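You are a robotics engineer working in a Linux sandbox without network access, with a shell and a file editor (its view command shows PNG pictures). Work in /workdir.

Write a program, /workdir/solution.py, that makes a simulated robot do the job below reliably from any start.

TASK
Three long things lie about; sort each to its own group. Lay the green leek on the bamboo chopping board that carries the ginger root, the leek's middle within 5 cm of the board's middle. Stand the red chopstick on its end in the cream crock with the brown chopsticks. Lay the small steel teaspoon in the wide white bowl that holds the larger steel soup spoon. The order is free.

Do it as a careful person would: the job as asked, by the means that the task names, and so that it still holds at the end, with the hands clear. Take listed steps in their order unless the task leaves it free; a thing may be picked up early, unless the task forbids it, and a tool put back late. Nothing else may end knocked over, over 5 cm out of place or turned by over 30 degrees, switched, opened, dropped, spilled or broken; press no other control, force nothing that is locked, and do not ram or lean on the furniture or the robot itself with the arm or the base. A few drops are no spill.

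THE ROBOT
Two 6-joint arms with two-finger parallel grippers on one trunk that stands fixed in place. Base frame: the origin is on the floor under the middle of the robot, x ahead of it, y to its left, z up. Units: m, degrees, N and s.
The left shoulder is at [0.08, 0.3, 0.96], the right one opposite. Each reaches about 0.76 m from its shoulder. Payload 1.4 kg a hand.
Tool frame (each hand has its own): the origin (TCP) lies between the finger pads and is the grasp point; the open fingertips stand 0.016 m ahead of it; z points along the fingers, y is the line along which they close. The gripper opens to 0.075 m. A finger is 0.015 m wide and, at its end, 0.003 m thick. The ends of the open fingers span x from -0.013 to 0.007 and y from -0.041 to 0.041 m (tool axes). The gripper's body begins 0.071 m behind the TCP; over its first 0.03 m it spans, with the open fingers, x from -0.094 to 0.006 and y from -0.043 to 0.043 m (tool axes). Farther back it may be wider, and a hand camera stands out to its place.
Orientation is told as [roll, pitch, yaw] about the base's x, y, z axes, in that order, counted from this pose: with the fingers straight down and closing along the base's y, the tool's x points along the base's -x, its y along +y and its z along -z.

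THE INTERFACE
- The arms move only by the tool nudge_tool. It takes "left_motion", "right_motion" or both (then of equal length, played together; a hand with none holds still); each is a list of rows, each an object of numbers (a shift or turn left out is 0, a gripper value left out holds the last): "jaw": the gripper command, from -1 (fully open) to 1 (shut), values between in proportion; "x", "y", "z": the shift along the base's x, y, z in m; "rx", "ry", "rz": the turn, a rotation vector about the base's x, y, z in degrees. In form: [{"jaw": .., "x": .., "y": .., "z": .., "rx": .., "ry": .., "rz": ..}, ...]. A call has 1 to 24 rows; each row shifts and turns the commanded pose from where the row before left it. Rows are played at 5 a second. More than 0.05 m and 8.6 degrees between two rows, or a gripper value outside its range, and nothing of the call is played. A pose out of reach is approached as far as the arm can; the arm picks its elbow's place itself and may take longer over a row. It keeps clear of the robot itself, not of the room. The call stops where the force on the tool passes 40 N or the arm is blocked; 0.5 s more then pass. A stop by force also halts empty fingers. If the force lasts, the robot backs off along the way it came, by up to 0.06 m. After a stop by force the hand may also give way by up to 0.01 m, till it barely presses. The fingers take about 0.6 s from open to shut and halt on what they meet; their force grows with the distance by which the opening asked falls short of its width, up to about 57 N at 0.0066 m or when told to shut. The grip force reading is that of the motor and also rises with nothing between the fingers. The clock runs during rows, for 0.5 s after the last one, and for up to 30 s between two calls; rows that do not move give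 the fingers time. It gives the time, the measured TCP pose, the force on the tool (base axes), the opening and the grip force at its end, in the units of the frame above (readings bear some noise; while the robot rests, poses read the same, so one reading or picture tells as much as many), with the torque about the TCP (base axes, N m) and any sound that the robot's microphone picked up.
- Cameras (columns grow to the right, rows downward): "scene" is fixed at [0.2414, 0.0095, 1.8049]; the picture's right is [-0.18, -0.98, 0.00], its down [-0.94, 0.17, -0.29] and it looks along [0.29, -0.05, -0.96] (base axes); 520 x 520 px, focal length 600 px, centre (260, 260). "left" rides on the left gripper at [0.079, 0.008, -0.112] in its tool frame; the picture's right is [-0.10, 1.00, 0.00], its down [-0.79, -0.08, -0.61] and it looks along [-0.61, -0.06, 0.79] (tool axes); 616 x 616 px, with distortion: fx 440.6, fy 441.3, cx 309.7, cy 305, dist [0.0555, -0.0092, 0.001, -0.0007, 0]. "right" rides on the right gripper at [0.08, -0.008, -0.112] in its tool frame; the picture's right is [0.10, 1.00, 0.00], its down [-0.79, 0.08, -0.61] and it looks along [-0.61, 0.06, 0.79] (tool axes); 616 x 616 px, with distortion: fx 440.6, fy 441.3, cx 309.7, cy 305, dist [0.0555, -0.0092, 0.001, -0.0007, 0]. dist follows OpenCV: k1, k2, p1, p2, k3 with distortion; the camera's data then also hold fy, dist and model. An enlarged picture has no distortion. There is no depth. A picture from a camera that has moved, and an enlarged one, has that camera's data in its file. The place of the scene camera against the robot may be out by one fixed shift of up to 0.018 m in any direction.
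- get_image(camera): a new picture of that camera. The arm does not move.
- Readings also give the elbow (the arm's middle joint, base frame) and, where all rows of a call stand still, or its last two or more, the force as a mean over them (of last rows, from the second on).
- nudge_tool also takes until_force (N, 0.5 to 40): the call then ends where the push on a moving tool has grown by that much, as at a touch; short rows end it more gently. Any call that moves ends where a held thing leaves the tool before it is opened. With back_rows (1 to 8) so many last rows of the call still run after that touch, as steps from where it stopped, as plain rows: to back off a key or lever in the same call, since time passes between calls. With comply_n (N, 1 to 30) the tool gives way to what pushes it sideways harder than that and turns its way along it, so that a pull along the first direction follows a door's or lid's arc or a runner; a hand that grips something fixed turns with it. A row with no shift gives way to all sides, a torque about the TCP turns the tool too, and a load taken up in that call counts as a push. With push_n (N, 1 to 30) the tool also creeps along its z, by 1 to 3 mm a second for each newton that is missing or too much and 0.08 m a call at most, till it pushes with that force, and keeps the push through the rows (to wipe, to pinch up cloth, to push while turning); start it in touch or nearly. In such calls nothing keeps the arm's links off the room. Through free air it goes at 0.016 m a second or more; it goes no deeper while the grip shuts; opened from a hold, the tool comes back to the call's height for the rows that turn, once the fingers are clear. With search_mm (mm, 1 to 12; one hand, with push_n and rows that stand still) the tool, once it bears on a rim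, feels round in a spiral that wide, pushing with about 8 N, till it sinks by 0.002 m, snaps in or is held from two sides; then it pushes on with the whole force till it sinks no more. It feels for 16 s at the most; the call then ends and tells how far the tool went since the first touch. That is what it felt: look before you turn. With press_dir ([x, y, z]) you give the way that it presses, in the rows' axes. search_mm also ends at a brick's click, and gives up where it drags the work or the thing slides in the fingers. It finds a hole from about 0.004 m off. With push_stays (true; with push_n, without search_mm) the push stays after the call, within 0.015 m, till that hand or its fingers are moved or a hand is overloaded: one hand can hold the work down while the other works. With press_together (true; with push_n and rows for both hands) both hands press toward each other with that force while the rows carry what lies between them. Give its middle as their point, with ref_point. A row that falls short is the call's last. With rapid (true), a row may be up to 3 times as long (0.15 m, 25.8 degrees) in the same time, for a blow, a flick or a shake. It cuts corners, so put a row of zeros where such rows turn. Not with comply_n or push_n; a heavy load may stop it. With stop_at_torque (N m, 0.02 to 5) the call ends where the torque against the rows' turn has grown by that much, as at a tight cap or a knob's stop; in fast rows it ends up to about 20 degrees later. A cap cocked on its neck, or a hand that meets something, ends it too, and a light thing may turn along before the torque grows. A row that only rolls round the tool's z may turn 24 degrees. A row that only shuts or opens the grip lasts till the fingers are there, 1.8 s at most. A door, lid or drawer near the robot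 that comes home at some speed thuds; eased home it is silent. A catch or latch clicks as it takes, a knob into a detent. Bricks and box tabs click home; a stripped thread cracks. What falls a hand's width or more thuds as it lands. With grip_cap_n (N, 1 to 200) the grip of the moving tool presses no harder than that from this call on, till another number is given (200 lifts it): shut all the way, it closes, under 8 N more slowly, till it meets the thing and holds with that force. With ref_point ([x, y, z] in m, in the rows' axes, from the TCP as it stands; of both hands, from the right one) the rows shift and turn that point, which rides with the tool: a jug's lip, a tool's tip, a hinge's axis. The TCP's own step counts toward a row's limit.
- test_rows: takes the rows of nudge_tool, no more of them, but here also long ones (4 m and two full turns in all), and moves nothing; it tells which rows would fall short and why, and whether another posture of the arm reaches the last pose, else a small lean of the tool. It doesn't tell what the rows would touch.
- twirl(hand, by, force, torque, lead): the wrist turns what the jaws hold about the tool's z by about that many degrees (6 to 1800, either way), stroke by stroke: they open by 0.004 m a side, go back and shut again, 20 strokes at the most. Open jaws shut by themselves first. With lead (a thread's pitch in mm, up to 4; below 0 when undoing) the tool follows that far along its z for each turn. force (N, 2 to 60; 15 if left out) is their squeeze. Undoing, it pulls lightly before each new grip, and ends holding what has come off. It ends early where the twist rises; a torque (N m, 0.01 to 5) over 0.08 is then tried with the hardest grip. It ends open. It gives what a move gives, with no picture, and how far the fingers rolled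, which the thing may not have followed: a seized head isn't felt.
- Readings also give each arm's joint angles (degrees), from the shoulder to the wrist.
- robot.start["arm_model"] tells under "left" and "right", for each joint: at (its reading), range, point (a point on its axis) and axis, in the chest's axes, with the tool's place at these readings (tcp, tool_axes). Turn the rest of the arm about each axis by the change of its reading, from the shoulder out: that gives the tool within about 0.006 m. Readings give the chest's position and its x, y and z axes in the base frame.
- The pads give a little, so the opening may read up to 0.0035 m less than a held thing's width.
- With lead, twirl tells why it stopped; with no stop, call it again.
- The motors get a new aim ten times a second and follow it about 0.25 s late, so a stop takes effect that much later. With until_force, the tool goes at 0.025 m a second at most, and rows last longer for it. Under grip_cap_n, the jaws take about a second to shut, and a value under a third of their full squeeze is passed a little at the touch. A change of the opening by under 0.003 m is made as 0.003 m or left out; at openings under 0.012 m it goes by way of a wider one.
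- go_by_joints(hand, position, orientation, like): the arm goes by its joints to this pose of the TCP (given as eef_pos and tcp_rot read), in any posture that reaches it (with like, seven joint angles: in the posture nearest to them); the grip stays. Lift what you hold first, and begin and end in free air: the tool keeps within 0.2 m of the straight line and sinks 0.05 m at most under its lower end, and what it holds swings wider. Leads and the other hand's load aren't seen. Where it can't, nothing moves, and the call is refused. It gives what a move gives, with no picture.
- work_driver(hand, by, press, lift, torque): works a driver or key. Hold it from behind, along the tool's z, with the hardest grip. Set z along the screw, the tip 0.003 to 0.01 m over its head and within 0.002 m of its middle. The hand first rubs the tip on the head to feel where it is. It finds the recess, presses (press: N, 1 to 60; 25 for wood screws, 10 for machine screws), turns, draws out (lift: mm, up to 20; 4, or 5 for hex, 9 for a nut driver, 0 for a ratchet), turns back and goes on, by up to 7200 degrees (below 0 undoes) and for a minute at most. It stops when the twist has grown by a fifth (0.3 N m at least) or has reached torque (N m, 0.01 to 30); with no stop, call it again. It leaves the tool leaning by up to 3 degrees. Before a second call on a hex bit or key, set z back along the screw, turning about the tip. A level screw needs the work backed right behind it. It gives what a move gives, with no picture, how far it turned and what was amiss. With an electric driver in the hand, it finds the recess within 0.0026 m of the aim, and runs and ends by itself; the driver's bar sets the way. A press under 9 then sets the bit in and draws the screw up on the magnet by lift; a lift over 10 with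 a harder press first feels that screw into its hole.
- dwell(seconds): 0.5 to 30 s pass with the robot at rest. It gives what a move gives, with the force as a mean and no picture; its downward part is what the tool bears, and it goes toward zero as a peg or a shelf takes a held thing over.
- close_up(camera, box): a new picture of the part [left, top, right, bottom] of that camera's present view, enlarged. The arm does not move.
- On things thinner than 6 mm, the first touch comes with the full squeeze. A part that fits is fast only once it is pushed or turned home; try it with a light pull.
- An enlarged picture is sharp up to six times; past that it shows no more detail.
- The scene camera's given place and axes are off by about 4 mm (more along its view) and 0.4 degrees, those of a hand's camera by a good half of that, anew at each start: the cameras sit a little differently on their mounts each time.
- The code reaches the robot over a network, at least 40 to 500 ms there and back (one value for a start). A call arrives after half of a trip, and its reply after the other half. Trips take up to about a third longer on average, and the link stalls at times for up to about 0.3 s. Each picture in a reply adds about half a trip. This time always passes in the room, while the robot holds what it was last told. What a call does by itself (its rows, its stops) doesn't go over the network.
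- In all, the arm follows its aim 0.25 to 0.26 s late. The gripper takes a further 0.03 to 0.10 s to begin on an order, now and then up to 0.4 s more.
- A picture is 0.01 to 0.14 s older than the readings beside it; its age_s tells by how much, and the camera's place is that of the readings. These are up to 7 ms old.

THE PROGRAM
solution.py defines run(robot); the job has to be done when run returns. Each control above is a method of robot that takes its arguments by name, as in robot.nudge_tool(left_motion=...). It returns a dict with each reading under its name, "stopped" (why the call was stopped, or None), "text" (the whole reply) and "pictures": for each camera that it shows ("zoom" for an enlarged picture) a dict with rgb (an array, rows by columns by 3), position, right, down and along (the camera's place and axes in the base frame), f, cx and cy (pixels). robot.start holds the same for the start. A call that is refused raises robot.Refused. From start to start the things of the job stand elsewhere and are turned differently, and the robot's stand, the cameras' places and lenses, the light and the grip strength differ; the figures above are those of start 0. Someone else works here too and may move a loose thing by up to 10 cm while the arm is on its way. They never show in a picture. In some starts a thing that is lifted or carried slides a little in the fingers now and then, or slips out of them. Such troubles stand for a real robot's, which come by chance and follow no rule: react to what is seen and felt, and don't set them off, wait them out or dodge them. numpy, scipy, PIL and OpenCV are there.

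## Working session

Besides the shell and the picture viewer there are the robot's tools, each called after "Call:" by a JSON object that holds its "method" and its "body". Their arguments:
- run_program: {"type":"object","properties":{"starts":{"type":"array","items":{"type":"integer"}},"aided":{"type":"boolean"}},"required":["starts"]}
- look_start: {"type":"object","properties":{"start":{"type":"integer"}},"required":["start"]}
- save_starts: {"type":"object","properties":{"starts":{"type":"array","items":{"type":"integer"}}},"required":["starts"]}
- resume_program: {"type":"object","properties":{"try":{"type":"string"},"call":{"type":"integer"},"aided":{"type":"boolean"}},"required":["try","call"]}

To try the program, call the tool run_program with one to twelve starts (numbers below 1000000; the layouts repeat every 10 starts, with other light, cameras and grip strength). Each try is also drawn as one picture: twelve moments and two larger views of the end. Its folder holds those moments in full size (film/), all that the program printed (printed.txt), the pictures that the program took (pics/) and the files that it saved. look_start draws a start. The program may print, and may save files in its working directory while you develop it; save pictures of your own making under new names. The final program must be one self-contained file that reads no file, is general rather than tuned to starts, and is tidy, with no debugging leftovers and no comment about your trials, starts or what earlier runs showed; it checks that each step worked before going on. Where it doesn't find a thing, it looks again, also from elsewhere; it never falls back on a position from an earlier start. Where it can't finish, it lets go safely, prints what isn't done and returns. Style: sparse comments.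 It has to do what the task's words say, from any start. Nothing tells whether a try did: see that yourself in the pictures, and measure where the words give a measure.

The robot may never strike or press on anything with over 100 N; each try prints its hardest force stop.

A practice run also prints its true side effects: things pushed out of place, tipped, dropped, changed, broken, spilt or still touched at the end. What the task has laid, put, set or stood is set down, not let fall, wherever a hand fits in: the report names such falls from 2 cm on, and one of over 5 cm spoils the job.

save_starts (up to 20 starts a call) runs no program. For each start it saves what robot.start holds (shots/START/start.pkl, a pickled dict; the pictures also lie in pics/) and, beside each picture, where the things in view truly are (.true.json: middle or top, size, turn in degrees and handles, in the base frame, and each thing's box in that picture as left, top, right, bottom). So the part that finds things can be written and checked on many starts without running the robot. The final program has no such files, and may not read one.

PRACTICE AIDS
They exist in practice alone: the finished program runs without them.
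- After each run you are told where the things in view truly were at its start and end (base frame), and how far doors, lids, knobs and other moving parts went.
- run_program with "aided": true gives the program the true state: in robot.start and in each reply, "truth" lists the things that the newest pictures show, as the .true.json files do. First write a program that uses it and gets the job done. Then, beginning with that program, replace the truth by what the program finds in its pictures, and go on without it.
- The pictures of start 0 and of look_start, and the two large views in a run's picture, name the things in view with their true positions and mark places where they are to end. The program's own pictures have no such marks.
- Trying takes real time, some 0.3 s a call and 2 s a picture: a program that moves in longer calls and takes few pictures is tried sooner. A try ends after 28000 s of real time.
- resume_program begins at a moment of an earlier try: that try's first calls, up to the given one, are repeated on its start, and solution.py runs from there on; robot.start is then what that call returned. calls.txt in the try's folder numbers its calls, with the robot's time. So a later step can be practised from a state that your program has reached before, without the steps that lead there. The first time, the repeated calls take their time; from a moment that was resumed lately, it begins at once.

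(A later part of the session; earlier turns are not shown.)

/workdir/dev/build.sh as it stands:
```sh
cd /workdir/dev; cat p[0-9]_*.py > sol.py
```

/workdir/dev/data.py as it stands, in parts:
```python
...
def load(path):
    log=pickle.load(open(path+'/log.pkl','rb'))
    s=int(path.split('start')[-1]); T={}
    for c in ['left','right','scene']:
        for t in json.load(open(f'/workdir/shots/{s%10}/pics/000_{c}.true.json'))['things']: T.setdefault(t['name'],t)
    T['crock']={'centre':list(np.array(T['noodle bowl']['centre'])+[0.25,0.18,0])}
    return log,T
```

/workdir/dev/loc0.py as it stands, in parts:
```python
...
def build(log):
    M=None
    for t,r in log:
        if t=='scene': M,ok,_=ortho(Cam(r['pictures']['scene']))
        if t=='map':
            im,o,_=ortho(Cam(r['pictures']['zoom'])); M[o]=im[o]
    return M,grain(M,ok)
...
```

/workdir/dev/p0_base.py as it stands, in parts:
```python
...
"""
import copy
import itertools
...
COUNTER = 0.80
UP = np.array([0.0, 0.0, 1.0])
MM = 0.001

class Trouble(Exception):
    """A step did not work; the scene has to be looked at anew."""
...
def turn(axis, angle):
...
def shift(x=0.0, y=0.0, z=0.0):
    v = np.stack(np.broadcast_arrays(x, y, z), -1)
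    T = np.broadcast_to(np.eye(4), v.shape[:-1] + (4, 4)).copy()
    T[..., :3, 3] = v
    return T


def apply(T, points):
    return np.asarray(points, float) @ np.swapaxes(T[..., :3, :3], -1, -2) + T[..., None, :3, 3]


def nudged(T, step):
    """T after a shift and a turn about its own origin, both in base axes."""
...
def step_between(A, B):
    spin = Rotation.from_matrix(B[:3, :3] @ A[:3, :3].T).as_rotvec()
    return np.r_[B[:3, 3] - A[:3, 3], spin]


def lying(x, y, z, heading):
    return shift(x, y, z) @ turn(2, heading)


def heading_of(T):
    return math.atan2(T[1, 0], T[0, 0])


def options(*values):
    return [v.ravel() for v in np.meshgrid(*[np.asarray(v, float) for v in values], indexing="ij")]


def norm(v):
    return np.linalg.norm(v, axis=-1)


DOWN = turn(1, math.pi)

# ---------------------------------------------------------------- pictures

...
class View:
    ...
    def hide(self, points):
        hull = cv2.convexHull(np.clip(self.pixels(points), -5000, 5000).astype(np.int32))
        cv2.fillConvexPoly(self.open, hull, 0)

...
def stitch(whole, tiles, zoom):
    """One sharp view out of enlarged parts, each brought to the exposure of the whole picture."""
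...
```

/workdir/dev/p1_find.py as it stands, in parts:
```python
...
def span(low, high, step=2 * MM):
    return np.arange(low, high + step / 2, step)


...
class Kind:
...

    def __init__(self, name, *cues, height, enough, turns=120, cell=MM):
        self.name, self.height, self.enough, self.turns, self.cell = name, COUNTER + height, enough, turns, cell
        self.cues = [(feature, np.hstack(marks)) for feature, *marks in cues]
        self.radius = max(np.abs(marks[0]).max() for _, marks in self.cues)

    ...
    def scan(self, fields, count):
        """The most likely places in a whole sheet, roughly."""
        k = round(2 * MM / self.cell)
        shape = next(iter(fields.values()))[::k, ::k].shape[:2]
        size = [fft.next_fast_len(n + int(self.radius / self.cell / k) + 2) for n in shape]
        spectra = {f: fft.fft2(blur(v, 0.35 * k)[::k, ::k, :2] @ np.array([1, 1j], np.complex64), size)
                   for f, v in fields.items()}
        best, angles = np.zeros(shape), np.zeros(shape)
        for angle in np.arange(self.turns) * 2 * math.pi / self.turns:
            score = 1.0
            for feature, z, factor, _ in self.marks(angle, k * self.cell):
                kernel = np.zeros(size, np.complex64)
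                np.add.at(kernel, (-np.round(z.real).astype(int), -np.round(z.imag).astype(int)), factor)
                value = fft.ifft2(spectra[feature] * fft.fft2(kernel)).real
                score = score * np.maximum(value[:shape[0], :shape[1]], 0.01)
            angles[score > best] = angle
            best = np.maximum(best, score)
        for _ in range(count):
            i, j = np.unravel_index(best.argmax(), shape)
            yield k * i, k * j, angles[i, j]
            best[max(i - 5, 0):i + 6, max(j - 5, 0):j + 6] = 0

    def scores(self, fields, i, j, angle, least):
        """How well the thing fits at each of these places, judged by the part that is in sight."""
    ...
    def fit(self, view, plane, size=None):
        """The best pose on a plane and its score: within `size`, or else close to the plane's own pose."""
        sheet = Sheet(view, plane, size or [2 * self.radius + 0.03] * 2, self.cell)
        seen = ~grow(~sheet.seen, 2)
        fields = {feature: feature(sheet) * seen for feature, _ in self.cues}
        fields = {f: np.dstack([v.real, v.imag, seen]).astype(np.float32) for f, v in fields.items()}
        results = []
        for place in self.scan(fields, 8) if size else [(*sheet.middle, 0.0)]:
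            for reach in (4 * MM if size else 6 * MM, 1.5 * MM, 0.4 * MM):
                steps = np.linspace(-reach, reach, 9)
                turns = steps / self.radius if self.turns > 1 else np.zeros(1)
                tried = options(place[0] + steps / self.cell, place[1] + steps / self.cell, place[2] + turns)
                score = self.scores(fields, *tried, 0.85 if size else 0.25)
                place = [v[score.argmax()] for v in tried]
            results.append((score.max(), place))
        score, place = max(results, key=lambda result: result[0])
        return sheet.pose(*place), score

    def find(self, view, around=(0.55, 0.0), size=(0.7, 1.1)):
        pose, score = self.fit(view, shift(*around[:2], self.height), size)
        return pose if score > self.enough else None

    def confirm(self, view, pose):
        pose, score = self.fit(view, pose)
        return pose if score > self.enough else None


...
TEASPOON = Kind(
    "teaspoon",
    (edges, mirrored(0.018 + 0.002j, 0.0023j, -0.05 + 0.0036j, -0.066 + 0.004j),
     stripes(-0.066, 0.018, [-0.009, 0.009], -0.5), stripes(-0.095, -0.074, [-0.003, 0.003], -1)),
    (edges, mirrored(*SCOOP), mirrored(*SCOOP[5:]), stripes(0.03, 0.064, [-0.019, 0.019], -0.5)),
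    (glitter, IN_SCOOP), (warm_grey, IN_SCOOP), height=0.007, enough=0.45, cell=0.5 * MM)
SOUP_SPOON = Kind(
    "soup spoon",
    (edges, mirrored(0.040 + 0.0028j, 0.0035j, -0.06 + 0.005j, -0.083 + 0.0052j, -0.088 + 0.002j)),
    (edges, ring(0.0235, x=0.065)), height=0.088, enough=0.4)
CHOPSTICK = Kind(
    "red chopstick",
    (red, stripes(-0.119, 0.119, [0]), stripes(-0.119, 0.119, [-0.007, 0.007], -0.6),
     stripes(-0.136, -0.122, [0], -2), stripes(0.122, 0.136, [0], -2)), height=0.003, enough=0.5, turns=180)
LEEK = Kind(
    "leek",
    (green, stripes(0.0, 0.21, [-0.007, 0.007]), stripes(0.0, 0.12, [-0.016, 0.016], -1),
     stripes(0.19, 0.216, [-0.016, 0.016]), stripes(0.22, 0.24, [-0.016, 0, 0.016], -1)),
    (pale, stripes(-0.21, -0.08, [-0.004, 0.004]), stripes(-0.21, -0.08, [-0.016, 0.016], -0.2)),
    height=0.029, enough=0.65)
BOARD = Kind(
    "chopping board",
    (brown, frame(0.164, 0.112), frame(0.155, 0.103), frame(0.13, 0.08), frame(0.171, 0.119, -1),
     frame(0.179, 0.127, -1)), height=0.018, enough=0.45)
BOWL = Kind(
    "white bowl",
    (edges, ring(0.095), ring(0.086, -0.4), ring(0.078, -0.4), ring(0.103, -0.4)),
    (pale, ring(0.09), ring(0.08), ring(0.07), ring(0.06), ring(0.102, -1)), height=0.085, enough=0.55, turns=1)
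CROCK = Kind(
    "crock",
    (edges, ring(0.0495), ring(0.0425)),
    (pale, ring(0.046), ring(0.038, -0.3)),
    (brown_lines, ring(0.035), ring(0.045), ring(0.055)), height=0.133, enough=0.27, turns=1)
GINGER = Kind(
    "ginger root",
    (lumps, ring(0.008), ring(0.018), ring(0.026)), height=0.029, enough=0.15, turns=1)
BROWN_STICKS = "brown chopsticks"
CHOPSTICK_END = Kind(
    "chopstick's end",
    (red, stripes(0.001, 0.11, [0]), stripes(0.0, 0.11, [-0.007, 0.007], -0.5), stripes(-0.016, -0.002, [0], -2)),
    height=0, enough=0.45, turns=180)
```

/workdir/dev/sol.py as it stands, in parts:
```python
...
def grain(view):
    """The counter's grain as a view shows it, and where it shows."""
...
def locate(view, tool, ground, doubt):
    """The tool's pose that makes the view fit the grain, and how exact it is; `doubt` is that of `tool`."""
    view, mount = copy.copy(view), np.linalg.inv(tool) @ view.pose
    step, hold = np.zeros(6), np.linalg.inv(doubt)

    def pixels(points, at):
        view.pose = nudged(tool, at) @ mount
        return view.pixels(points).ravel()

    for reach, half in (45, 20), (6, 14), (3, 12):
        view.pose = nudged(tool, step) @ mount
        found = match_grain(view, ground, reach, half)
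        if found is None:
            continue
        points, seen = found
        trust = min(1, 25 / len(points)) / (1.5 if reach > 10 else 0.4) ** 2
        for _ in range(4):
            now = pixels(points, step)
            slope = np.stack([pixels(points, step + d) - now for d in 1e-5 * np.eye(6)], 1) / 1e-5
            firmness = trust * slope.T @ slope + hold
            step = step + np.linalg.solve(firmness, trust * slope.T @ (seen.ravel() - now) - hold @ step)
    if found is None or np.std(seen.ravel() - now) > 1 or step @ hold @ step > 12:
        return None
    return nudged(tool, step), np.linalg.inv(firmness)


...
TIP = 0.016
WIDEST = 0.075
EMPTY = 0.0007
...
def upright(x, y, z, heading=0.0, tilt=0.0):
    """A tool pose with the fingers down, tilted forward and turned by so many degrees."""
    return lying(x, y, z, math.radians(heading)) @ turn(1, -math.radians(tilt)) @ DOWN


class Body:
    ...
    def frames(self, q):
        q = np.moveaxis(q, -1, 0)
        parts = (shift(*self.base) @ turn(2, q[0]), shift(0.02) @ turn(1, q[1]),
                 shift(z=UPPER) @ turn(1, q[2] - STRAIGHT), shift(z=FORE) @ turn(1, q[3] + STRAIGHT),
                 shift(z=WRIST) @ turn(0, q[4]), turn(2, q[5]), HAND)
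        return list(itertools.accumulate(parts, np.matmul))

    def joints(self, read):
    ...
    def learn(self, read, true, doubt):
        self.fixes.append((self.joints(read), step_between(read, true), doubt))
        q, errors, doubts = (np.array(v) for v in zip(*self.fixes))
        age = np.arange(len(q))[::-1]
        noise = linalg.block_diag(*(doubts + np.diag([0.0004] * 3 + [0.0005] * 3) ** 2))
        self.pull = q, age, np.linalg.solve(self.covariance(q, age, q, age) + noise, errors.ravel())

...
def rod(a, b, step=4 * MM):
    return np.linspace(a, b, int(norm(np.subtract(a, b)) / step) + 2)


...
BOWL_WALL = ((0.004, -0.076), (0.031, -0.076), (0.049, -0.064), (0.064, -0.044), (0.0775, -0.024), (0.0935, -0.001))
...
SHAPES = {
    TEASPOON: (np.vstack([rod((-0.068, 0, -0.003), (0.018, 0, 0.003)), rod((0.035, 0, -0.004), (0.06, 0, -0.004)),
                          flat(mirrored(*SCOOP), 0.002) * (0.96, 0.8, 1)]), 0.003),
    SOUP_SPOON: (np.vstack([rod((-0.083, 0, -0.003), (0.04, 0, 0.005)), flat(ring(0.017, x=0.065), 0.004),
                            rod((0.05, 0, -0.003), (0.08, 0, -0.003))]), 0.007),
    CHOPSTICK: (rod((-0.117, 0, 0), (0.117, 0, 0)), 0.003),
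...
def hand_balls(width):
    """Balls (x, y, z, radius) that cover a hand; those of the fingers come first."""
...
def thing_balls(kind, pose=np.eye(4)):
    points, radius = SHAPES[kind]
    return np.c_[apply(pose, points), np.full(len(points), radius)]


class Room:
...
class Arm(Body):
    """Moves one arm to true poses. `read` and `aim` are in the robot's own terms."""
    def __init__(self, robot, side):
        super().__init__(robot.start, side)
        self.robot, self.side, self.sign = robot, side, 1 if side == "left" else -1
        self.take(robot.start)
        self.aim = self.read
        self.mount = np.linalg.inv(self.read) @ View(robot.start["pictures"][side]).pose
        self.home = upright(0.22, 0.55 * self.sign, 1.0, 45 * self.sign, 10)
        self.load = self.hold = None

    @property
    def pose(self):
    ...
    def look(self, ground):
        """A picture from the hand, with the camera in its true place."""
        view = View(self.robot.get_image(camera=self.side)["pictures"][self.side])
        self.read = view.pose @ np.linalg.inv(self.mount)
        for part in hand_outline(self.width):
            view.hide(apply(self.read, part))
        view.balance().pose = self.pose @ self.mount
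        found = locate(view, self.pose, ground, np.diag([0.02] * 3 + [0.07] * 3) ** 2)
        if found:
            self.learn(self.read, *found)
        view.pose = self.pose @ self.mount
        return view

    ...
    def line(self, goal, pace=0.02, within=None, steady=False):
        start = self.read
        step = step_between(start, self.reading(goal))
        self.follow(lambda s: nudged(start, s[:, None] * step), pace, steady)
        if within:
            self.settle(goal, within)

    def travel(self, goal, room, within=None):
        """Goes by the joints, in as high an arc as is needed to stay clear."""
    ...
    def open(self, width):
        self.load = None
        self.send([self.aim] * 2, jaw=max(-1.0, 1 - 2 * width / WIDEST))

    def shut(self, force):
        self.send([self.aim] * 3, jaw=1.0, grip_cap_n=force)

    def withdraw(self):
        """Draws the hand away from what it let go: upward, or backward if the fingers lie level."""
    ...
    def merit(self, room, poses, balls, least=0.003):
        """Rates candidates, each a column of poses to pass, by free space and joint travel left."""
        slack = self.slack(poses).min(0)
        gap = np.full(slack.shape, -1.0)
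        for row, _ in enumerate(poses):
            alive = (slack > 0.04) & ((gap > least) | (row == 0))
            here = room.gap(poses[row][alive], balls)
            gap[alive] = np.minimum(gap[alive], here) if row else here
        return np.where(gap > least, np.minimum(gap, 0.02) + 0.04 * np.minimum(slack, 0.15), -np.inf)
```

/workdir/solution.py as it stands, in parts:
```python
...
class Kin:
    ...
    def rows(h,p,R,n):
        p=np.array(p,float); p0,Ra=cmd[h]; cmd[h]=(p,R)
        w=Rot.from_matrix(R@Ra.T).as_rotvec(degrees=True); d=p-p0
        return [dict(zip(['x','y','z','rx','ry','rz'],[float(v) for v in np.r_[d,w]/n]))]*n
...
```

```bash
cd /workdir/dev; python - <<'E'
s=open('p1_find.py').read()
s=s.replace("turns=120, cell=MM):","turns=range(0, 360, 3), cell=MM):")
s=s.replace("for angle in np.arange(self.turns) * 2 * math.pi / self.turns:","for angle in np.radians(self.turns):")
s=s.replace("if self.turns > 1 else","if len(self.turns) > 1 else")
s=s.replace("enough=0.5, turns=180)","enough=0.5,\n    turns=range(0, 360, 2))").replace("enough=0.45, turns=180)","enough=0.45, turns=range(-50, 51, 2))").replace("turns=1)","turns=[0])")
s=s.replace('''    def find(self, view, around=(0.55, 0.0), size=(0.7, 1.1)):
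        pose, score = self.fit(view, shift(*around[:2], self.height), size)
        return pose if score > self.enough else None

    def confirm(self, view, pose):
        pose, score = self.fit(view, pose)
        return pose if score > self.enough else None
''','''    def find(self, view, plane, size=None):
        pose, score = self.fit(view, plane, size)
        return pose if score > self.enough else None

    def search(self, view):
        return self.find(view, shift(0.55, 0, self.height), (0.7, 1.1))
''')
open('p1_find.py','w').write(s)
s=open('p2_grain.py').read()
s=s.replace("return nudged(tool, step), np.linalg.inv(firmness)","return nudged(tool, step), np.linalg.inv(firmness), points")
s=s.replace('"""The tool\'s pose that makes the view fit the grain, and how exact it is; `doubt` is that of `tool`."""','"""The tool\'s pose that makes the view fit the grain, its covariance and the points that were matched."""')
open('p2_grain.py','w').write(s)
s=open('p5_move.py').read()
s=s.replace("            self.learn(self.read, *found)\n","            self.learn(self.read, *found[:2])\n            self.counter.extend(found[2])\n")
s=s.replace("        self.load = self.hold = None\n","        self.load = self.hold = None\n        self.counter = []\n")
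open('p5_move.py','w').write(s)
E
cat > p6_job.py <<'E'


# ---------------------------------------------------------------- the job

Handling = collections.namedtuple("Handling", "lie opening hover press force")
HANDLING = {
    TEASPOON: Handling(lie=0.007, opening=0.024, hover=0.09, press=0.007, force=30),
    CHOPSTICK: Handling(lie=0.003, opening=0.024, hover=0.07, press=0.007, force=30),
    LEEK: Handling(lie=0.0113, opening=0.044, hover=0.05, press=0.0, force=14),
}
inverse = np.linalg.inv


def grips(kind, alongs, flips, tilts, leans):
    """Tool poses in a thing's frame with the open fingertips down on what it lies on, and their awkwardness."""
    how = HANDLING[kind]
    along, flip, tilt, lean = options(alongs, *map(np.radians, (flips, tilts, leans)))
    G = shift(along) @ turn(2, flip) @ turn(0, lean) @ turn(1, -tilt) @ DOWN
    depth = how.lie - 0.0065 * np.abs(G[:, 2, 0]) - (how.opening / 2 + 0.002) * np.abs(G[:, 2, 1])
    G = G @ shift(z=-TIP + depth / -G[:, 2, 2])
    return G, 0.03 * tilt ** 2 + 0.05 * lean ** 2


def squared(hold):
    """A thing's pose in the hand once the fingers have centred it and lined it up."""
    side = 1 if hold[0, 0] < 0 else -1
    pitch = math.atan2(side * hold[2, 0], -side * hold[0, 0])
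    return shift(hold[0, 3], 0, hold[2, 3]) @ turn(1, pitch) @ DOWN @ turn(2, 0 if side > 0 else math.pi)


def raised(poses, *heights):
    return np.stack([shift(z=h) @ poses for h in heights])


def best_first(scores, count):
    return [k for k in np.argsort(-scores)[:count] if np.isfinite(scores[k])]


class Job:
    def __init__(self, robot):
        self.robot = robot
        self.arms = [Arm(robot, "left"), Arm(robot, "right")]
        self.at = {}
        self.ground = None
        self.doubted = {}
        self.stood = self.in_bowl = False

    # ------------------------------------------------------------ looking

    def other(self, arm):
        return self.arms[arm is self.arms[0]]

    def room(self, arm, *without):
        clouds = [(apply(pose, SHAPES[kind][0]), SHAPES[kind][1])
                  for kind, pose in self.at.items() if kind not in without]
        other = self.other(arm)
        elbow, wrist = (F[:3, 3] for F in other.frames(other.joints(other.read))[2:4])
        return Room(clouds + [(np.vstack([apply(other.pose, hand_balls(other.width)[:, :3]), rod(elbow, wrist)]), 0.04)])

    def park(self):
        for arm in sorted(self.arms, key=lambda a: -a.read[2, 3]):
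            if norm(arm.pose[:3, 3] - arm.home[:3, 3]) > 0.05:
                arm.withdraw()
                arm.travel(arm.home, self.room(arm))

    def lookouts(self):
        """Views of the counter from the hands, which also teach the arms where they truly are."""
        for y, x, heading in (0.3, 0.32, -25), (0.1, 0.36, -15), (0.35, 0.4, 0):
            for arm in self.arms:
                yield arm, upright(x, y * arm.sign, 1.01, heading * arm.sign, 15)

    def get_bearings(self):
        for arm in self.arms:
            for pose in [pose for a, pose in self.lookouts() if a is arm]:
                if len(arm.fixes) < 2:
                    arm.travel(pose, self.room(arm))
                    arm.look(self.ground)
            self.park()

    def survey(self):
        self.park()
        whole = self.robot.get_image(camera="scene")["pictures"]["scene"]
        height, width = np.shape(whole["rgb"])[:2]
        boxes = [[width * j // 3, height * i // 3, width * (j + 1) // 3, height * (i + 1) // 3]
                 for i in range(3) for j in range(3)]
        tiles = [self.robot.close_up(camera="scene", box=box)["pictures"]["zoom"] for box in boxes]
        view = stitch(whole, tiles, 3)
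        self.ground = grain(view)[1]
        self.at = {}
        self.note(view)

    def note(self, view):
        """Adds what a view shows to the things that have been found."""
        def covering(*kinds):
            rest = copy.copy(view)
            rest.open = view.open.copy()
            for kind in set(kinds) & set(self.at):
                points = SHAPES[kind][0]
                rest.hide(np.vstack([apply(self.at[kind] @ shift(y=y), points) for y in (-1.5 * SHAPES[kind][1],
                                                                                         1.5 * SHAPES[kind][1])]))
            return rest

        finders = {
            BOARD: lambda: BOARD.search(view),
            BOWL: lambda: BOWL.search(view),
            CROCK: lambda: CROCK.search(view),
            LEEK: lambda: LEEK.search(view),
            CHOPSTICK: lambda: CHOPSTICK.search(view),
            GINGER: lambda: BOARD in self.at and GINGER.find(covering(LEEK), self.at[BOARD] @ shift(z=0.011),
                                                             (0.32, 0.22)),
            SOUP_SPOON: lambda: BOWL in self.at and SOUP_SPOON.find(view, self.at[BOWL] @ shift(z=0.003), (0.2, 0.2)),
            TEASPOON: lambda: TEASPOON.search(covering(BOWL, CROCK, LEEK, CHOPSTICK)),
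        }
        for kind, finder in finders.items():
            pose = None if kind in self.at else finder()
            if isinstance(pose, np.ndarray):
                self.at[kind] = self.rested(kind, pose, view) if kind in HANDLING else pose
        if CROCK in self.at:
            self.at[BROWN_STICKS] = self.at[CROCK]

    def rested(self, kind, pose, view):
        """The pose of a long thing at the height and slope that it has if it lies on the board."""
        ends = SHAPES[kind][0][:, 0]
        points = rod((ends.min(), 0, 0), (ends.max(), 0, 0))
        under = np.zeros(len(points))
        if BOARD in self.at:
            inside = np.abs(apply(inverse(self.at[BOARD]) @ pose, points)[:, :2]) - SHAPES[kind][1] * 0.6
            under[(inside < (0.1665, 0.1145)).all(1)] = BOARD.height - COUNTER
        slopes = np.linspace(-0.25, 0.25, 101)
        heights = (under - slopes[:, None] * points[:, 0]).max(1) + MM * np.abs(slopes)
        k = heights.argmin()
        pose = lying(*pose[:2, 3], COUNTER + HANDLING[kind].lie + heights[k], heading_of(pose)) @ turn(1, -slopes[k])
        return kind.fit(view, pose)[0]

    def need(self, *kinds):
        """Looks from the hands for whichever of these the scene camera did not show."""
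        for arm, pose in self.lookouts():
            if all(kind in self.at for kind in kinds):
                return
            arm.open(WIDEST)
            arm.travel(pose, self.room(arm))
            self.note(arm.look(self.ground))
            self.park()
        missing = [kind.name for kind in kinds if kind not in self.at]
        if missing:
            raise Trouble("cannot find the " + " or the ".join(missing))

    def check(self, kind, view):
        """Makes sure that a thing is still there, unless a new survey has already settled that doubt."""
        pose = kind.find(view, self.at[kind])
        if pose is not None:
            return pose
        before, self.doubted[kind] = self.doubted.get(kind), self.at[kind]
        if before is None or norm(before[:2, 3] - self.at[kind][:2, 3]) > 0.004:
            raise Trouble(f"the {kind.name} is not where it was")
        return self.at[kind]

    # ------------------------------------------------------------ taking and letting go

    def rate_grips(self, arm, kind, pose, G):
        how = HANDLING[kind]
        poses = raised(pose @ G, 0, how.hover, 0.03)
        return arm.merit(self.room(arm, kind), poses, hand_balls(how.opening + 0.002), least=-0.002)

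    def pick(self, arm, kind, grip):
        how = HANDLING[kind]
        arm.open(how.opening)
        arm.travel(shift(z=how.hover) @ self.at[kind] @ grip, self.room(arm))
        for height in 0.03, 0.01:
            self.at[kind] = self.check(kind, arm.look(self.ground))
            arm.line(shift(z=height) @ self.at[kind] @ grip, 0.015, within=0.0015, steady=True)
        goal = self.at[kind] @ grip
        press = how.press and how.press + how.opening / 2 * abs(goal[2, 1])
        arm.line(shift(z=-press) @ goal, 0.006, steady=True)
        arm.shut(how.force)
        if not EMPTY < arm.width < 2 * SHAPES[kind][1] + 0.006:
            arm.open(how.opening)
            raise Trouble(f"the fingers missed the {kind.name}")
        arm.look(self.ground)
        arm.load, arm.hold = kind, squared(inverse(arm.pose) @ self.at[kind])
        arm.taken_from = arm.pose
        self.at.pop(kind)

    def carry(self, arm, goal, height):
        """Takes the load to `height` over its goal pose."""
        arm.travel(shift(z=height) @ goal @ inverse(arm.hold), self.room(arm))

    def lower(self, arm, goal):
        tool = goal @ inverse(arm.hold)
        arm.line(shift(z=0.012) @ tool, 0.015, within=0.002, steady=True)
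        arm.line(tool, 0.006, steady=True)

    def let_go(self, arm):
        arm.open(arm.width + 0.014)
        arm.withdraw()

    def recover(self):
        """Puts back what a hand still holds."""
        for arm in self.arms:
            if arm.load:
                arm.withdraw()
                arm.travel(shift(z=0.04) @ arm.taken_from, self.room(arm))
                arm.line(arm.taken_from, 0.01, within=0.003)
                self.let_go(arm)

    # ------------------------------------------------------------ the teaspoon

    def bowl_places(self):
        """Poses in which the teaspoon all but touches the bowl, with a free way down to them."""
        offsets = span(-0.04, 0.04, 0.008)
        heading, pitch, x, y = options(np.radians(range(0, 360, 10)), np.radians([0, 8, 16, 24]), offsets, offsets)
        poses = shift(x, y) @ turn(2, heading) @ turn(1, pitch)
        points = apply(poses, SHAPES[TEASPOON][0])
        out = norm(points[..., :2])
        rise = (np.interp(out + 0.004, *np.array(BOWL_WALL).T) + 0.003 - points[..., 2]).max(1)
        inside = (out.max(1) < 0.086) & (rise < -0.015)
        poses, rise = self.at[BOWL] @ shift(z=rise[inside]) @ poses[inside], rise[inside]
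        spoon = [(thing_balls(SOUP_SPOON, self.at[SOUP_SPOON])[:, :3], 0.007)] if SOUP_SPOON in self.at else []
        gap = Room(spoon).gap(raised(poses, *span(0, 0.06, 0.01)), thing_balls(TEASPOON)[::2]).min(0)
        score = np.where(gap > 0.004, np.minimum(gap, 0.012) - 0.5 * rise, -np.inf)
        keep = best_first(score, 250)
        roll, k = options(np.radians([-14, 0, 14]), keep)
        k = k.astype(int)
        return poses[k] @ turn(0, roll), score[k] - 0.02 * roll ** 2

    def plan_bowl(self, arm, hold, places):
        poses, score = places
        tools = raised(poses @ inverse(hold), 0, 0.07, 0.025)
        merit = arm.merit(self.room(arm, TEASPOON), tools, hand_balls(0.02))
        return poses[np.argmax(merit + score)] if np.isfinite(merit).any() else None, (merit + score).max(initial=-np.inf)

    def plan_teaspoon(self):
        places = self.bowl_places()
        G, awkward = grips(TEASPOON, [-0.008, -0.022], [0, 180], [-12, 0, 12, 24, 36], [-28, -18, -9, 0, 9, 18, 28])
        plans = []
        for arm in self.arms:
            merit = self.rate_grips(arm, TEASPOON, self.at[TEASPOON], G) - awkward
            for flipped in G[:, 0, 0] < 0, G[:, 0, 0] > 0:
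                for k in best_first(np.where(flipped, merit, -np.inf), 3):
                    plans.append((merit[k] + self.plan_bowl(arm, squared(inverse(G[k])), places)[1], arm, G[k]))
        return self.choose(plans, "no way to take the teaspoon to the bowl")

    @staticmethod
    def choose(plans, complaint):
        plans = [plan for plan in plans if np.isfinite(plan[0])]
        if not plans:
            raise Trouble(complaint)
        return max(plans, key=lambda plan: plan[0])[1:]

    def sort_teaspoon(self):
        self.need(TEASPOON, BOWL)
        arm, grip = self.plan_teaspoon()
        self.pick(arm, TEASPOON, grip)
        arm.line(shift(z=0.04) @ arm.pose, 0.012)
        goal = self.plan_bowl(arm, arm.hold, self.bowl_places())[0]
        if goal is None:
            raise Trouble("no room for the teaspoon in the bowl")
        self.carry(arm, goal, 0.07)
        self.check(BOWL, arm.look(self.ground))
        self.lower(arm, goal)
        self.let_go(arm)
        self.in_bowl = True

    # ------------------------------------------------------------ the chopstick

    def plan_crock(self, arm, hold):
        """The best pose for the chopstick in the crock: its foot and its lean go to the arm's side."""
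        away = math.atan2(*(self.at[CROCK][:2, 3] - arm.base[:2])[::-1])
        swing, lean = options(np.radians([-20, -10, 0, 10]) * -arm.sign, np.radians([-6, 0, 4, 8]))
        foot = lying(*self.at[CROCK][:2, 3], COUNTER + 0.014, away + swing) @ shift(-0.012)
        poses = foot @ turn(1, -math.pi / 2 - lean) @ shift(0.12)
        room = self.room(arm, CHOPSTICK, BROWN_STICKS)
        merit = arm.merit(room, raised(poses @ inverse(hold), 0, 0.145), hand_balls(0.02), least=0.008)
        merit = merit + 0.04 * lean - 0.005 * np.abs(swing)
        return poses[merit.argmax()], merit.max()

    def standing_grips(self, arm):
        """Grips near the chopstick's +x end with which the arm can stand it in the crock."""
        G, awkward = grips(CHOPSTICK, [0.065, 0.08], [0], [0, 8, 16, 24], [-16, -8, 0, 8, 16])
        merit = np.array([self.plan_crock(arm, squared(inverse(g)))[1] for g in G]) - awkward
        return G[np.isfinite(merit)], merit[np.isfinite(merit)]

    def rate_standing(self, arm, sticks, standing):
        """For each pose of the chopstick, the merit of each grip for lifting it straight up."""
        G, merit = standing
        poses = (sticks[:, None] @ G).reshape(-1, 4, 4)
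        rated = self.rate_grips(arm, CHOPSTICK, np.eye(4), poses).reshape(len(sticks), len(G)) + merit
        above = self.room(arm, CHOPSTICK).gap(raised(sticks, 0.012, 0.025, 0.04), thing_balls(CHOPSTICK), floor=False)
        return np.where(above.min(0)[:, None] > 0.006, rated, -np.inf)

    def supported(self, points):
        """How far inside the counter these places are, as far as the hands have seen it."""
        seen = np.array([p[:2] for arm in self.arms for p in arm.counter] + [self.at[CROCK][:2, 3]], np.float32)
        hull = cv2.convexHull(seen)
        return np.array([cv2.pointPolygonTest(hull, (float(x), float(y)), True) for x, y in points])

    def plan_drawing(self, standing):
        """A move along the counter that brings the chopstick to where it can be taken by one end."""
        stick = self.at[CHOPSTICK]
        along, across, swing = options(span(-0.16, 0.16, 0.02), span(-0.06, 0.06, 0.03), np.radians([-40, 0, 40]))
        level = lying(*stick[:2, 3], CHOPSTICK.height, heading_of(stick))
        goals = level @ lying(along, across, 0, swing)
        effort = 0.02 * np.abs(along) + 0.1 * np.abs(across) + 0.01 * np.abs(swing)
        room, balls = self.room(self.arms[0], CHOPSTICK), thing_balls(CHOPSTICK)
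        free = (self.supported(goals[:, :2, 3]) > 0.055) & (room.gap(goals, balls, floor=False) > 0.012)
        score = np.full(len(goals), -np.inf)
        for arm, end in itertools.product(self.arms, (0, math.pi)):
            rated = self.rate_standing(arm, goals[free] @ turn(2, end), standing[arm])
            score[free] = np.maximum(score[free], rated.max(1, initial=-np.inf))
        G, awkward = grips(CHOPSTICK, span(-0.09, 0.09, 0.03), [0, 180], [0, 12, 24, 36], [-20, -10, 0, 10, 20])
        awkward = awkward + 0.06 * np.abs(G[:, 0, 3])
        taking = {arm: self.rate_grips(arm, CHOPSTICK, stick, G) - awkward for arm in self.arms}
        for k, lift in itertools.product(best_first(score - effort, 25), (0.003, 0.07)):
            way = nudged(stick, np.linspace(0, 1, 12)[:, None] * step_between(stick, goals[k]))
            up = raised(stick, *span(0.003, lift, 0.008))
            if room.gap(np.vstack([up, shift(z=lift) @ way]), balls, floor=False).min() < 0.002:
                continue
            plans = []
            for arm in self.arms:
                merit = taking[arm] + self.rate_grips(arm, CHOPSTICK, goals[k], G)
                plans.append((merit.max(), arm, G[merit.argmax()], goals[k], lift))
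            if any(np.isfinite(plan[0]) for plan in plans):
                return self.choose(plans, "")
        raise Trouble("no way to take the red chopstick")

    def draw_chopstick(self, standing):
        arm, grip, goal, lift = self.plan_drawing(standing)
        self.pick(arm, CHOPSTICK, grip)
        tool = goal @ inverse(squared(inverse(arm.pose) @ (arm.pose @ arm.hold)))
        tool = goal @ grip
        arm.line(shift(z=lift) @ arm.pose, 0.01, within=0.0015)
        arm.line(shift(z=lift) @ tool, 0.012, steady=True)
        arm.line(shift(z=-0.002) @ tool, 0.01, within=0.002)
        self.let_go(arm)

    def post_watcher(self, watcher):
        """Brings the free hand's camera to where it sees the crock from the side."""
        heading, distance, z = options(np.radians([40, 50, 60]) * -watcher.sign, [0.29, 0.33], [1.04, 1.08])
        posts = lying(*self.at[CROCK][:2, 3], z, heading) @ shift(-distance) @ upright(0, 0, 0, tilt=40)
        merit = watcher.merit(self.room(watcher), posts[None], hand_balls(WIDEST))
        watcher.open(WIDEST)
        watcher.travel(posts[np.argmax(merit + 0.002 * np.abs(heading))], self.room(watcher))

    def watch_chopstick(self, arm, view):
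        """Measures how the chopstick now sits in the fingers."""
        end = CHOPSTICK_END.find(view, arm.pose @ arm.hold @ shift(-0.12), (0.3, 0.3))
        if end is not None:
            arm.hold = squared(inverse(arm.pose) @ end @ shift(0.12))

    def sees_standing(self, view):
        facing = math.atan2(*(self.at[CROCK][:2, 3] - view.pose[:2, 3])[::-1])
        plane = lying(*self.at[CROCK][:2, 3], CROCK.height + 0.08, facing) @ turn(1, math.pi / 2)
        return CHOPSTICK_END.find(view, plane, (0.2, 0.18)) is not None

    def sort_chopstick(self):
        self.need(CHOPSTICK, CROCK)
        standing = {arm: self.standing_grips(arm) for arm in self.arms}
        plans = []
        for arm, end in itertools.product(self.arms, (0, math.pi)):
            stick = self.at[CHOPSTICK] @ turn(2, end)
            rated = self.rate_standing(arm, stick[None], standing[arm])[0]
            plans += [(rated[k], arm, stick, standing[arm][0][k]) for k in best_first(rated, 1)]
        if not plans:
            return self.draw_chopstick(standing)
        arm, self.at[CHOPSTICK], grip = self.choose(plans, "")
        watcher = self.other(arm)
        self.post_watcher(watcher)
        self.check(CROCK, watcher.look(self.ground))
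        self.pick(arm, CHOPSTICK, grip)
        arm.line(shift(z=0.04) @ arm.pose, 0.012)
        goal = self.plan_crock(arm, arm.hold)[0]
        back = 0.07 * (arm.base[:2] - goal[:2, 3]) / norm(arm.base[:2] - goal[:2, 3])
        self.carry(arm, shift(*back) @ goal, 0.145)
        for step in range(2):
            view = watcher.look(self.ground)
            self.check(CROCK, view)
            self.watch_chopstick(arm, view)
            goal, merit = self.plan_crock(arm, arm.hold)
            if not np.isfinite(merit):
                raise Trouble("the red chopstick sits badly in the fingers")
            arm.line(shift(z=0.145) @ goal @ inverse(arm.hold), 0.015, within=0.003)
        self.lower(arm, goal)
        self.let_go(arm)
        self.stood = self.sees_standing(watcher.look(self.ground))

    # ------------------------------------------------------------ the leek

    def plan_board(self, arm, hold, leek):
        offsets = [-0.012, 0, 0.012]
        end, swing, roll, x, y = options([0, math.pi], np.radians([-20, -10, 0, 10, 20]), np.radians([-14, -7, 0, 7, 14]),
                                         offsets, offsets)
        poses = self.at[BOARD] @ lying(x, y, HANDLING[LEEK].lie, end + swing) @ turn(0, roll)
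        tools = raised(poses @ inverse(hold), 0.002, 0.03)
        merit = arm.merit(self.room(arm, LEEK, BOARD), tools, np.vstack([hand_balls(0.04), thing_balls(LEEK, hold)[::3]]))
        turning = 1 - poses[:, :3, 0] @ leek[:3, 0]
        merit = merit - 0.3 * np.hypot(x, y) - 0.01 * np.abs(swing) - 0.005 * turning - 0.02 * roll ** 2
        return poses[merit.argmax()], merit.max()

    def sort_leek(self):
        self.need(LEEK, BOARD)
        leek = self.at[LEEK]
        G, awkward = grips(LEEK, [-0.015, 0, 0.015], [0, 180], [-20, -10, 0, 10, 20, 30], span(-30, 30, 5))
        plans = []
        for arm in self.arms:
            merit = self.rate_grips(arm, LEEK, leek, G) - awkward - 0.1 * np.abs(G[:, 0, 3])
            plans += [(merit[k] + self.plan_board(arm, squared(inverse(G[k])), leek)[1], arm, G[k])
                      for k in best_first(merit, 4)]
        arm, grip = self.choose(plans, "no way to take the leek to the board")
        self.pick(arm, LEEK, grip)
        goal = self.plan_board(arm, arm.hold, leek)[0]
        toward = goal[:2, 3] - leek[:2, 3]
        toward *= min(1, 0.02 / norm(toward))
        arm.line(shift(z=0.005) @ arm.pose, 0.008, within=0.002)
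        arm.line(shift(*toward, 0.02 + max(0, goal[2, 3] - leek[2, 3])) @ arm.pose, 0.008, steady=True)
        self.carry(arm, goal, 0.025)
        self.check(BOARD, arm.look(self.ground))
        self.lower(arm, goal)
        self.let_go(arm)

    # ------------------------------------------------------------ the whole

    def undone(self):
        laid = LEEK in self.at and BOARD in self.at and norm(self.at[LEEK][:2, 3] - self.at[BOARD][:2, 3]) < 0.035
        tasks = {"the teaspoon is not in the bowl": (self.sort_teaspoon, self.in_bowl),
                 "the red chopstick does not stand in the crock": (self.sort_chopstick,
                                                                   self.stood and CHOPSTICK not in self.at),
                 "the leek does not lie in the middle of the board": (self.sort_leek, laid)}
        return {words: task for words, (task, done) in tasks.items() if not done}


def run(robot):
    job = Job(robot)
    failures = collections.Counter()
    job.survey()
    job.get_bearings()
    for _ in range(ROUNDS):
        waiting = {words: task for words, task in job.undone().items() if failures[words] < 4}
        if not waiting:
            break
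        words = min(waiting, key=lambda w: failures[w] // 2)
        try:
            waiting[words]()
        except (Trouble, robot.Refused) as trouble:
            print(trouble)
            failures[words] += 1
            job.recover()
        job.survey()
    for words in job.undone():
        print("Not done:", words)
E
sed -i 's/^import copy/import collections\nimport copy/; s/^MM = 0.001/MM = 0.001\nROUNDS = 14/' p0_base.py
cat > fake.py <<'E'
# kinematic stand-in for offline planning checks
import pickle,time,sys,p0_base
import sol
from sol import *
p0_base.View=View
np.set_printoptions(precision=3,suppress=True,linewidth=200)
D=pickle.load(open('cache.pkl','rb'))
class R: pass
def job_for(s):
    v,T,H,st=D[s]; r=R(); r.start=pickle.load(open(f'../shots/{s}/start.pkl','rb')); j=Job(r)
    for a in j.arms: a.read=a.home
    try: at=pickle.load(open(f'/tmp/at{s}.pkl','rb')); K={getattr(k,'name',k):k for k in SHAPES}; j.at={K[n]:p for n,p in at.items()}
    except FileNotFoundError:
        t=time.time(); j.note(v); print('note %.1fs'%(time.time()-t)); pickle.dump({getattr(k,'name',k):p for k,p in j.at.items()},open(f'/tmp/at{s}.pkl','wb'))
    e=j.at[BOARD][0,3]-0.155+(0.036 if s%10==4 else 0)
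    j.arms[0].counter=[np.array([x,y,0.8]) for x in(e,0.8) for y in(-0.4,0.3)]
    return j
def desc(T):
    e=Rotation.from_matrix((T@DOWN)[:3,:3]).as_euler('ZYX',degrees=True); return f'{T[:3,3]} head {e[0]:.0f} tilt {-e[1]:.0f} lean {e[2]:.0f}'
def dth(T):
    e=Rotation.from_matrix((T)[:3,:3]).as_euler('ZYX',degrees=True); return f'{T[:3,3]} head {e[0]:.0f} pitch {e[1]:.0f} roll {e[2]:.0f}'
if __name__=='__main__':
  for s in map(int,sys.argv[1:]):
    j=job_for(s); print('start',s,len(j.at),'spoon',dth(j.at[TEASPOON]),'bowl',j.at[BOWL][:2,3])
    t=time.time(); arm,g=j.plan_teaspoon(); hold=squared(inverse(g)); goal,m=j.plan_bowl(arm,hold,j.bowl_places()); tool=goal@inverse(hold)
    print('  spoon',arm.side,desc(j.at[TEASPOON]@g),'gap %.3f'%j.room(arm,TEASPOON).gap(j.at[TEASPOON]@g,hand_balls(0.024)),'| goal',dth(inverse(j.at[BOWL])@goal),'| tool',desc(tool),'gap %.3f'%j.room(arm).gap(tool,hand_balls(0.02)),'%.1fs'%(time.time()-t))
    j.at.pop(TEASPOON); t=time.time()
    standing={a:j.standing_grips(a) for a in j.arms}; arm,g,goal,lift=j.plan_drawing(standing)
    print('  draw',arm.side,desc(j.at[CHOPSTICK]@g),'to',dth(goal),lift,[len(x[0]) for x in standing.values()],'%.1fs'%(time.time()-t))
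    for a,end in itertools.product(j.arms,(0,math.pi)):
        st=goal@turn(2,end); r=j.rate_standing(a,st[None],standing[a])[0]
        for k in best_first(r,1):
            g=standing[a][0][k]; hold=squared(inverse(g)); c,m=j.plan_crock(a,hold); tool=c@inverse(hold)
            print('  stand',a.side,'%.3f'%r[k],desc(st@g),'| crock',tool[:3,3],tool[:3,2],'gap %.3f'%j.room(a,BROWN_STICKS).gap(tool,hand_balls(0.02)),np.degrees(a.joints(tool)).round())
    j.at.pop(CHOPSTICK)
    def pick(arm,kind,g):
        hold=squared(inverse(g)); goal=j.plan_board(arm,hold,j.at[LEEK])[0]
        print('  leek',arm.side,desc(j.at[LEEK]@g),np.degrees(arm.joints(j.at[LEEK]@g)).round(),'|',desc(goal@inverse(hold)),goal[:2,3]-j.at[BOARD][:2,3],'%.1fs'%(time.time()-t)); raise Trouble
    j.pick=pick; t=time.time()
    try: j.sort_leek()
    except Trouble as e: print(e,end='')
E
sh build.sh; python fake.py 0 7
```

```text
note 12.3s
start 0 9 spoon [ 0.478 -0.078  0.807] head -154 pitch 0 roll 0 bowl [ 0.471 -0.231]
  spoon right [ 0.482 -0.074  0.819] head 28 tilt 12 lean -9 gap 0.027 | goal [ 0.032  0.    -0.021] head 110 pitch 16 roll -0 | tool [ 0.504 -0.232  0.877] head -70 tilt 28 lean -0 gap 0.021 1.7s
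  draw right [ 0.483 -0.022  0.819] head -2 tilt 12 lean 10 to [ 0.406 -0.019  0.803] head 0 pitch 0 roll 0 0.003 [40, 40] 0.6s
  stand left 0.047 [ 0.48  -0.019  0.817] head 0 tilt 24 lean 0 | crock [ 0.691 -0.024  1.006] [ 0.698 -0.541  0.469] gap 0.021 [-24.  68.  67. -73.  12.  -7.]
  stand right 0.055 [ 0.469 -0.021  0.819] head -1 tilt 8 lean 8 | crock [ 0.677 -0.076  0.993] [0.826 0.492 0.276] gap 0.029 [ 16.  50.  93. -70. -14.   4.]
  leek left [0.606 0.131 0.841] head 88 tilt -10 lean -15 [ -11.   58.   55.   51.    7. -101.] | [0.502 0.192 0.841] head 90 tilt -10 lean 0 [0. 0.] 0.1s
note 8.6s
start 7 9 spoon [ 0.405 -0.137  0.807] head 180 pitch 0 roll 0 bowl [ 0.427 -0.262]
  spoon right [ 0.41  -0.132  0.82 ] head 4 tilt 11 lean -18 gap 0.015 | goal [ 0.032  0.    -0.021] head 110 pitch 16 roll -0 | tool [ 0.459 -0.263  0.879] head -70 tilt 28 lean -0 gap 0.022 1.9s
  draw right [ 0.467 -0.053  0.819] head -2 tilt 12 lean 10 to [ 0.38  -0.051  0.803] head 1 pitch 0 roll 0 0.003 [40, 40] 0.8s
  stand left 0.047 [ 0.454 -0.05   0.817] head 1 tilt 24 lean 0 | crock [ 0.648 -0.052  1.006] [ 0.661 -0.585  0.469] gap 0.022 [-28.  63.  78. -79.  12.  -7.]
  stand right 0.057 [ 0.445 -0.052  0.818] head 1 tilt 0 lean 8 | crock [ 0.628 -0.096  0.995] [0.932 0.334 0.139] gap 0.039 [ 20.  36. 111. -64.   0.  -0.]
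  leek left [0.565 0.1   0.837] head 90 tilt -10 lean -5 [ -15.   59.   52.   62.    8. -106.] | [0.455 0.159 0.837] head 91 tilt -10 lean 0 [0. 0.] 0.1s
```

```bash
cd /workdir/dev; python - <<'E'
s=open('p5_move.py').read()
s=s.replace("np.minimum(gap, 0.02) + 0.04","0.02 * np.tanh(gap / 0.012) + 0.04")
open('p5_move.py','w').write(s)
s=open('p6_job.py').read()
s=s.replace("        tool = goal @ inverse(squared(inverse(arm.pose) @ (arm.pose @ arm.hold)))\n","")
open('p6_job.py','w').write(s)
E
cat > harness.py <<'E'


# ======== development harness
import pickle as _pk, time as _tm, traceback as _tb
_LOG=[]; _VIEWS=[]
def _desc(T):
    e=Rotation.from_matrix((T@DOWN)[:3,:3]).as_euler('ZYX',degrees=True); return '(%.1f %.1f %.1f) h%.0f t%.0f l%.0f'%(*(T[:3,3]*1e3),e[0],-e[1],e[2])
def _dth(T):
    e=Rotation.from_matrix(T[:3,:3]).as_euler('ZYX',degrees=True); return '(%.1f %.1f %.1f) h%.1f p%.1f r%.0f'%(*(T[:3,3]*1e3),*e)
class _Rob:
    def __init__(s,r): s._r=r; s.start=r.start; s.Refused=r.Refused; s.n=0
    def __getattr__(s,name):
        def f(**k):
            s.n+=1; r=getattr(s._r,name)(**k)
            if name=='nudge_tool':
                h='left' if 'left_motion' in k else 'right'; rows=k[h+'_motion']
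                d=np.sum([[w.get(a,0) for a in 'xyz'] for w in rows],0)*1e3
                extra=[l for l in r['text'].split('\n') if not l.startswith(('time','left_','right_','chest')) and 'joints allow' not in l]
                _LOG.append('  #%d t%.0f %s n%d d(%.1f %.1f %.1f)%s -> (%.1f %.1f %.1f) F%s w%.1f g%.0f %s'%(s.n,r['time'],h[0],len(rows),*d,' jaw%.2f'%rows[0]['jaw'] if 'jaw' in rows[0] else '',*(np.array(r[h+'_eef_pos'])*1e3),np.round(r[h+'_wrist_force']).astype(int).tolist(),r[h+'_grip_width']*1e3,r[h+'_gripper_force'],' | '.join(extra)))
            elif name=='get_image':
                tr=['%s %s y%s t%s'%(t['name'][-9:],[round(v*1e3) for v in t['centre']],t.get('yaw'),t.get('tilt')) for t in r.get('truth',[]) if t['name'] in('leek','teaspoon','bamboo chopstick','noodle bowl','soup spoon','bamboo chopping board')]
                _LOG.append('  #%d pic %s %s'%(s.n,k['camera'],'; '.join(tr)))
            return r
        return f
def _wrap(cls,name,after=None):
    old=getattr(cls,name)
    def new(self,*a,**k):
        if after is None: _LOG.append('%s %s'%(name,' '.join(getattr(x,'side',None) or getattr(x,'name','') for x in a if not isinstance(x,np.ndarray))))
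        r=old(self,*a,**k)
        if after: after(self,r,*a,**k)
        return r
    setattr(cls,name,new)
def _fit(self,r,view,plane,size=None):
    _LOG.append('    fit %s%s %.2f%s %s'%(self.name,'' if size else ' near',r[1],'' if r[1]>self.enough else ' FAIL',_dth(r[0]) if size else 'd'+_dth(inverse(plane)@r[0])))
def _look(self,v,ground):
    _LOG.append('    look %s fixes%d %s'%(self.side,len(self.fixes),_desc(self.pose))); w=dict(rgb=np.clip(v.rgb,0,255).astype(np.uint8),pose=v.pose,K=v.K,dist=v.dist,open=v.open)
    _VIEWS.append((self.robot.n,self.side,w,self.pose,self.load and self.load.name,self.hold,self.width))
def _note(self,r,v):
    if v.rgb.shape[0]>1000 and len([x for x in _VIEWS if x[1]=='scene'])<1:
        _VIEWS.append((self.robot.n,'scene',dict(rgb=np.clip(v.rgb,0,255).astype(np.uint8),pose=v.pose,K=v.K,dist=v.dist,open=v.open),{getattr(k,'name',k):p for k,p in self.at.items()}))
def _pick(self,r,arm,kind,grip): _LOG.append('    hold %s'%_dth(DOWN@arm.hold))
_wrap(Kind,'fit',_fit); _wrap(Arm,'look',_look); _wrap(Job,'note',_note); _wrap(Job,'pick',_pick)
for _n in('survey','pick','carry','lower','let_go','recover','sort_teaspoon','sort_chopstick','draw_chopstick','sort_leek','post_watcher','park'): _wrap(Job,_n)
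_run=run; _print=print
def print(*a): _LOG.append('PRINT '+' '.join(map(str,a))); _print(*a)
def run(robot):
    try: _run(_Rob(robot))
    except Exception: _LOG.append(_tb.format_exc()); _print(_tb.format_exc()[-400:])
    open('log.txt','w').write('\n'.join(_LOG)+'\n'); _pk.dump(_VIEWS,open('views.pkl','wb'))
E
cat > dev.sh <<'E'
cd /workdir/dev; sh build.sh; cat sol.py harness.py > ../solution.py; python -m pyflakes sol.py 2>/dev/null; python -c "import sol"
E
sh dev.sh
```

```text
(no output)
```

Call:
{"method": "run_program", "body": {"starts": [0], "aided": true}}

```text
start 0: the program ran to its end; ended at 408 s after 214 calls; force stops 0; side effects: noodle bowl tipped; soup spoon on the floor; soup spoon was pushed out of place; noodle bowl was pushed out of place; picture: runs/006_start0/film.png
truly, at the start (base frame, m): leek middle [0.611, 0.136, 0.829], turned -90.0 degrees; bamboo chopping board middle [0.504, 0.195, 0.809], turned -90.0 degrees; bamboo chopstick middle [0.545, -0.01, 0.803], turned 0.0 degrees; teaspoon middle [0.475, -0.069, 0.807], turned -155.0 degrees; noodle bowl middle [0.47, -0.22, 0.842], turned -90.0 degrees; ginger root middle [0.42, 0.32, 0.829], turned -90.0 degrees; soup spoon middle [0.446, -0.223, 0.889], turned -91.0 degrees; small rice bowl middle [0.677, 0.251, 0.828], turned -110.0 degrees; piece of raw pork middle [0.681, 0.252, 0.824]; top drawer middle [0.568, -0.272, 0.678], slid to 0.0 (shut 0.0, open 0.475); lettuce leaf middle [0.58, 0.533, 0.714], turned 138.0 degrees; tomato middle [0.656, -0.363, 0.826]; lettuce leaf middle [0.591, 0.542, 0.684], turned -43.0 degrees; kitchen scale tare button middle [0.678, -0.286, 0.819], slid to -0.0 (shut 0.0, open 0.002); lettuce leaf middle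 [0.614, 0.567, 0.714], turned -43.0 degrees; tomato middle [0.652, -0.462, 0.826]
truly, at the end (base frame, m): leek middle [0.503, 0.202, 0.829], turned -91.0 degrees; bamboo chopping board middle [0.504, 0.195, 0.809], turned -90.0 degrees; bamboo chopstick middle [0.686, -0.06, 0.928], turned -149.0 degrees; teaspoon middle [0.336, -0.355, 0.812], turned 3.0 degrees; noodle bowl middle [0.401, -0.352, 0.853], turned -150.0 degrees; ginger root middle [0.42, 0.32, 0.829], turned -90.0 degrees; garlic bulb middle [0.635, -0.535, 0.826], turned -70.0 degrees
truly, parts that move: top drawer slides from 0 (shut) to 475 (open) mm: 0 at the start, 0 to 0 on the way, 0 at the end; kitchen scale tare button slides from 0 (shut) to 2 (open) mm: -0 at the start, -0 to -0 on the way, -0 at the end; second drawer slides from 0 (shut) to 475 (open) mm: 0 at the start, 0 to 0 on the way, 0 at the end; salt jar lid turns from 0 (shut) to 85 (open) degrees: -0 at the start, -0 to -0 on the way, -0 at the end; induction plate heat dial turns from 210 (shut) to 0 (open) degrees: 210 at the start, 210 to 210 on the way, 210 at the end
the leek is not where it was
```

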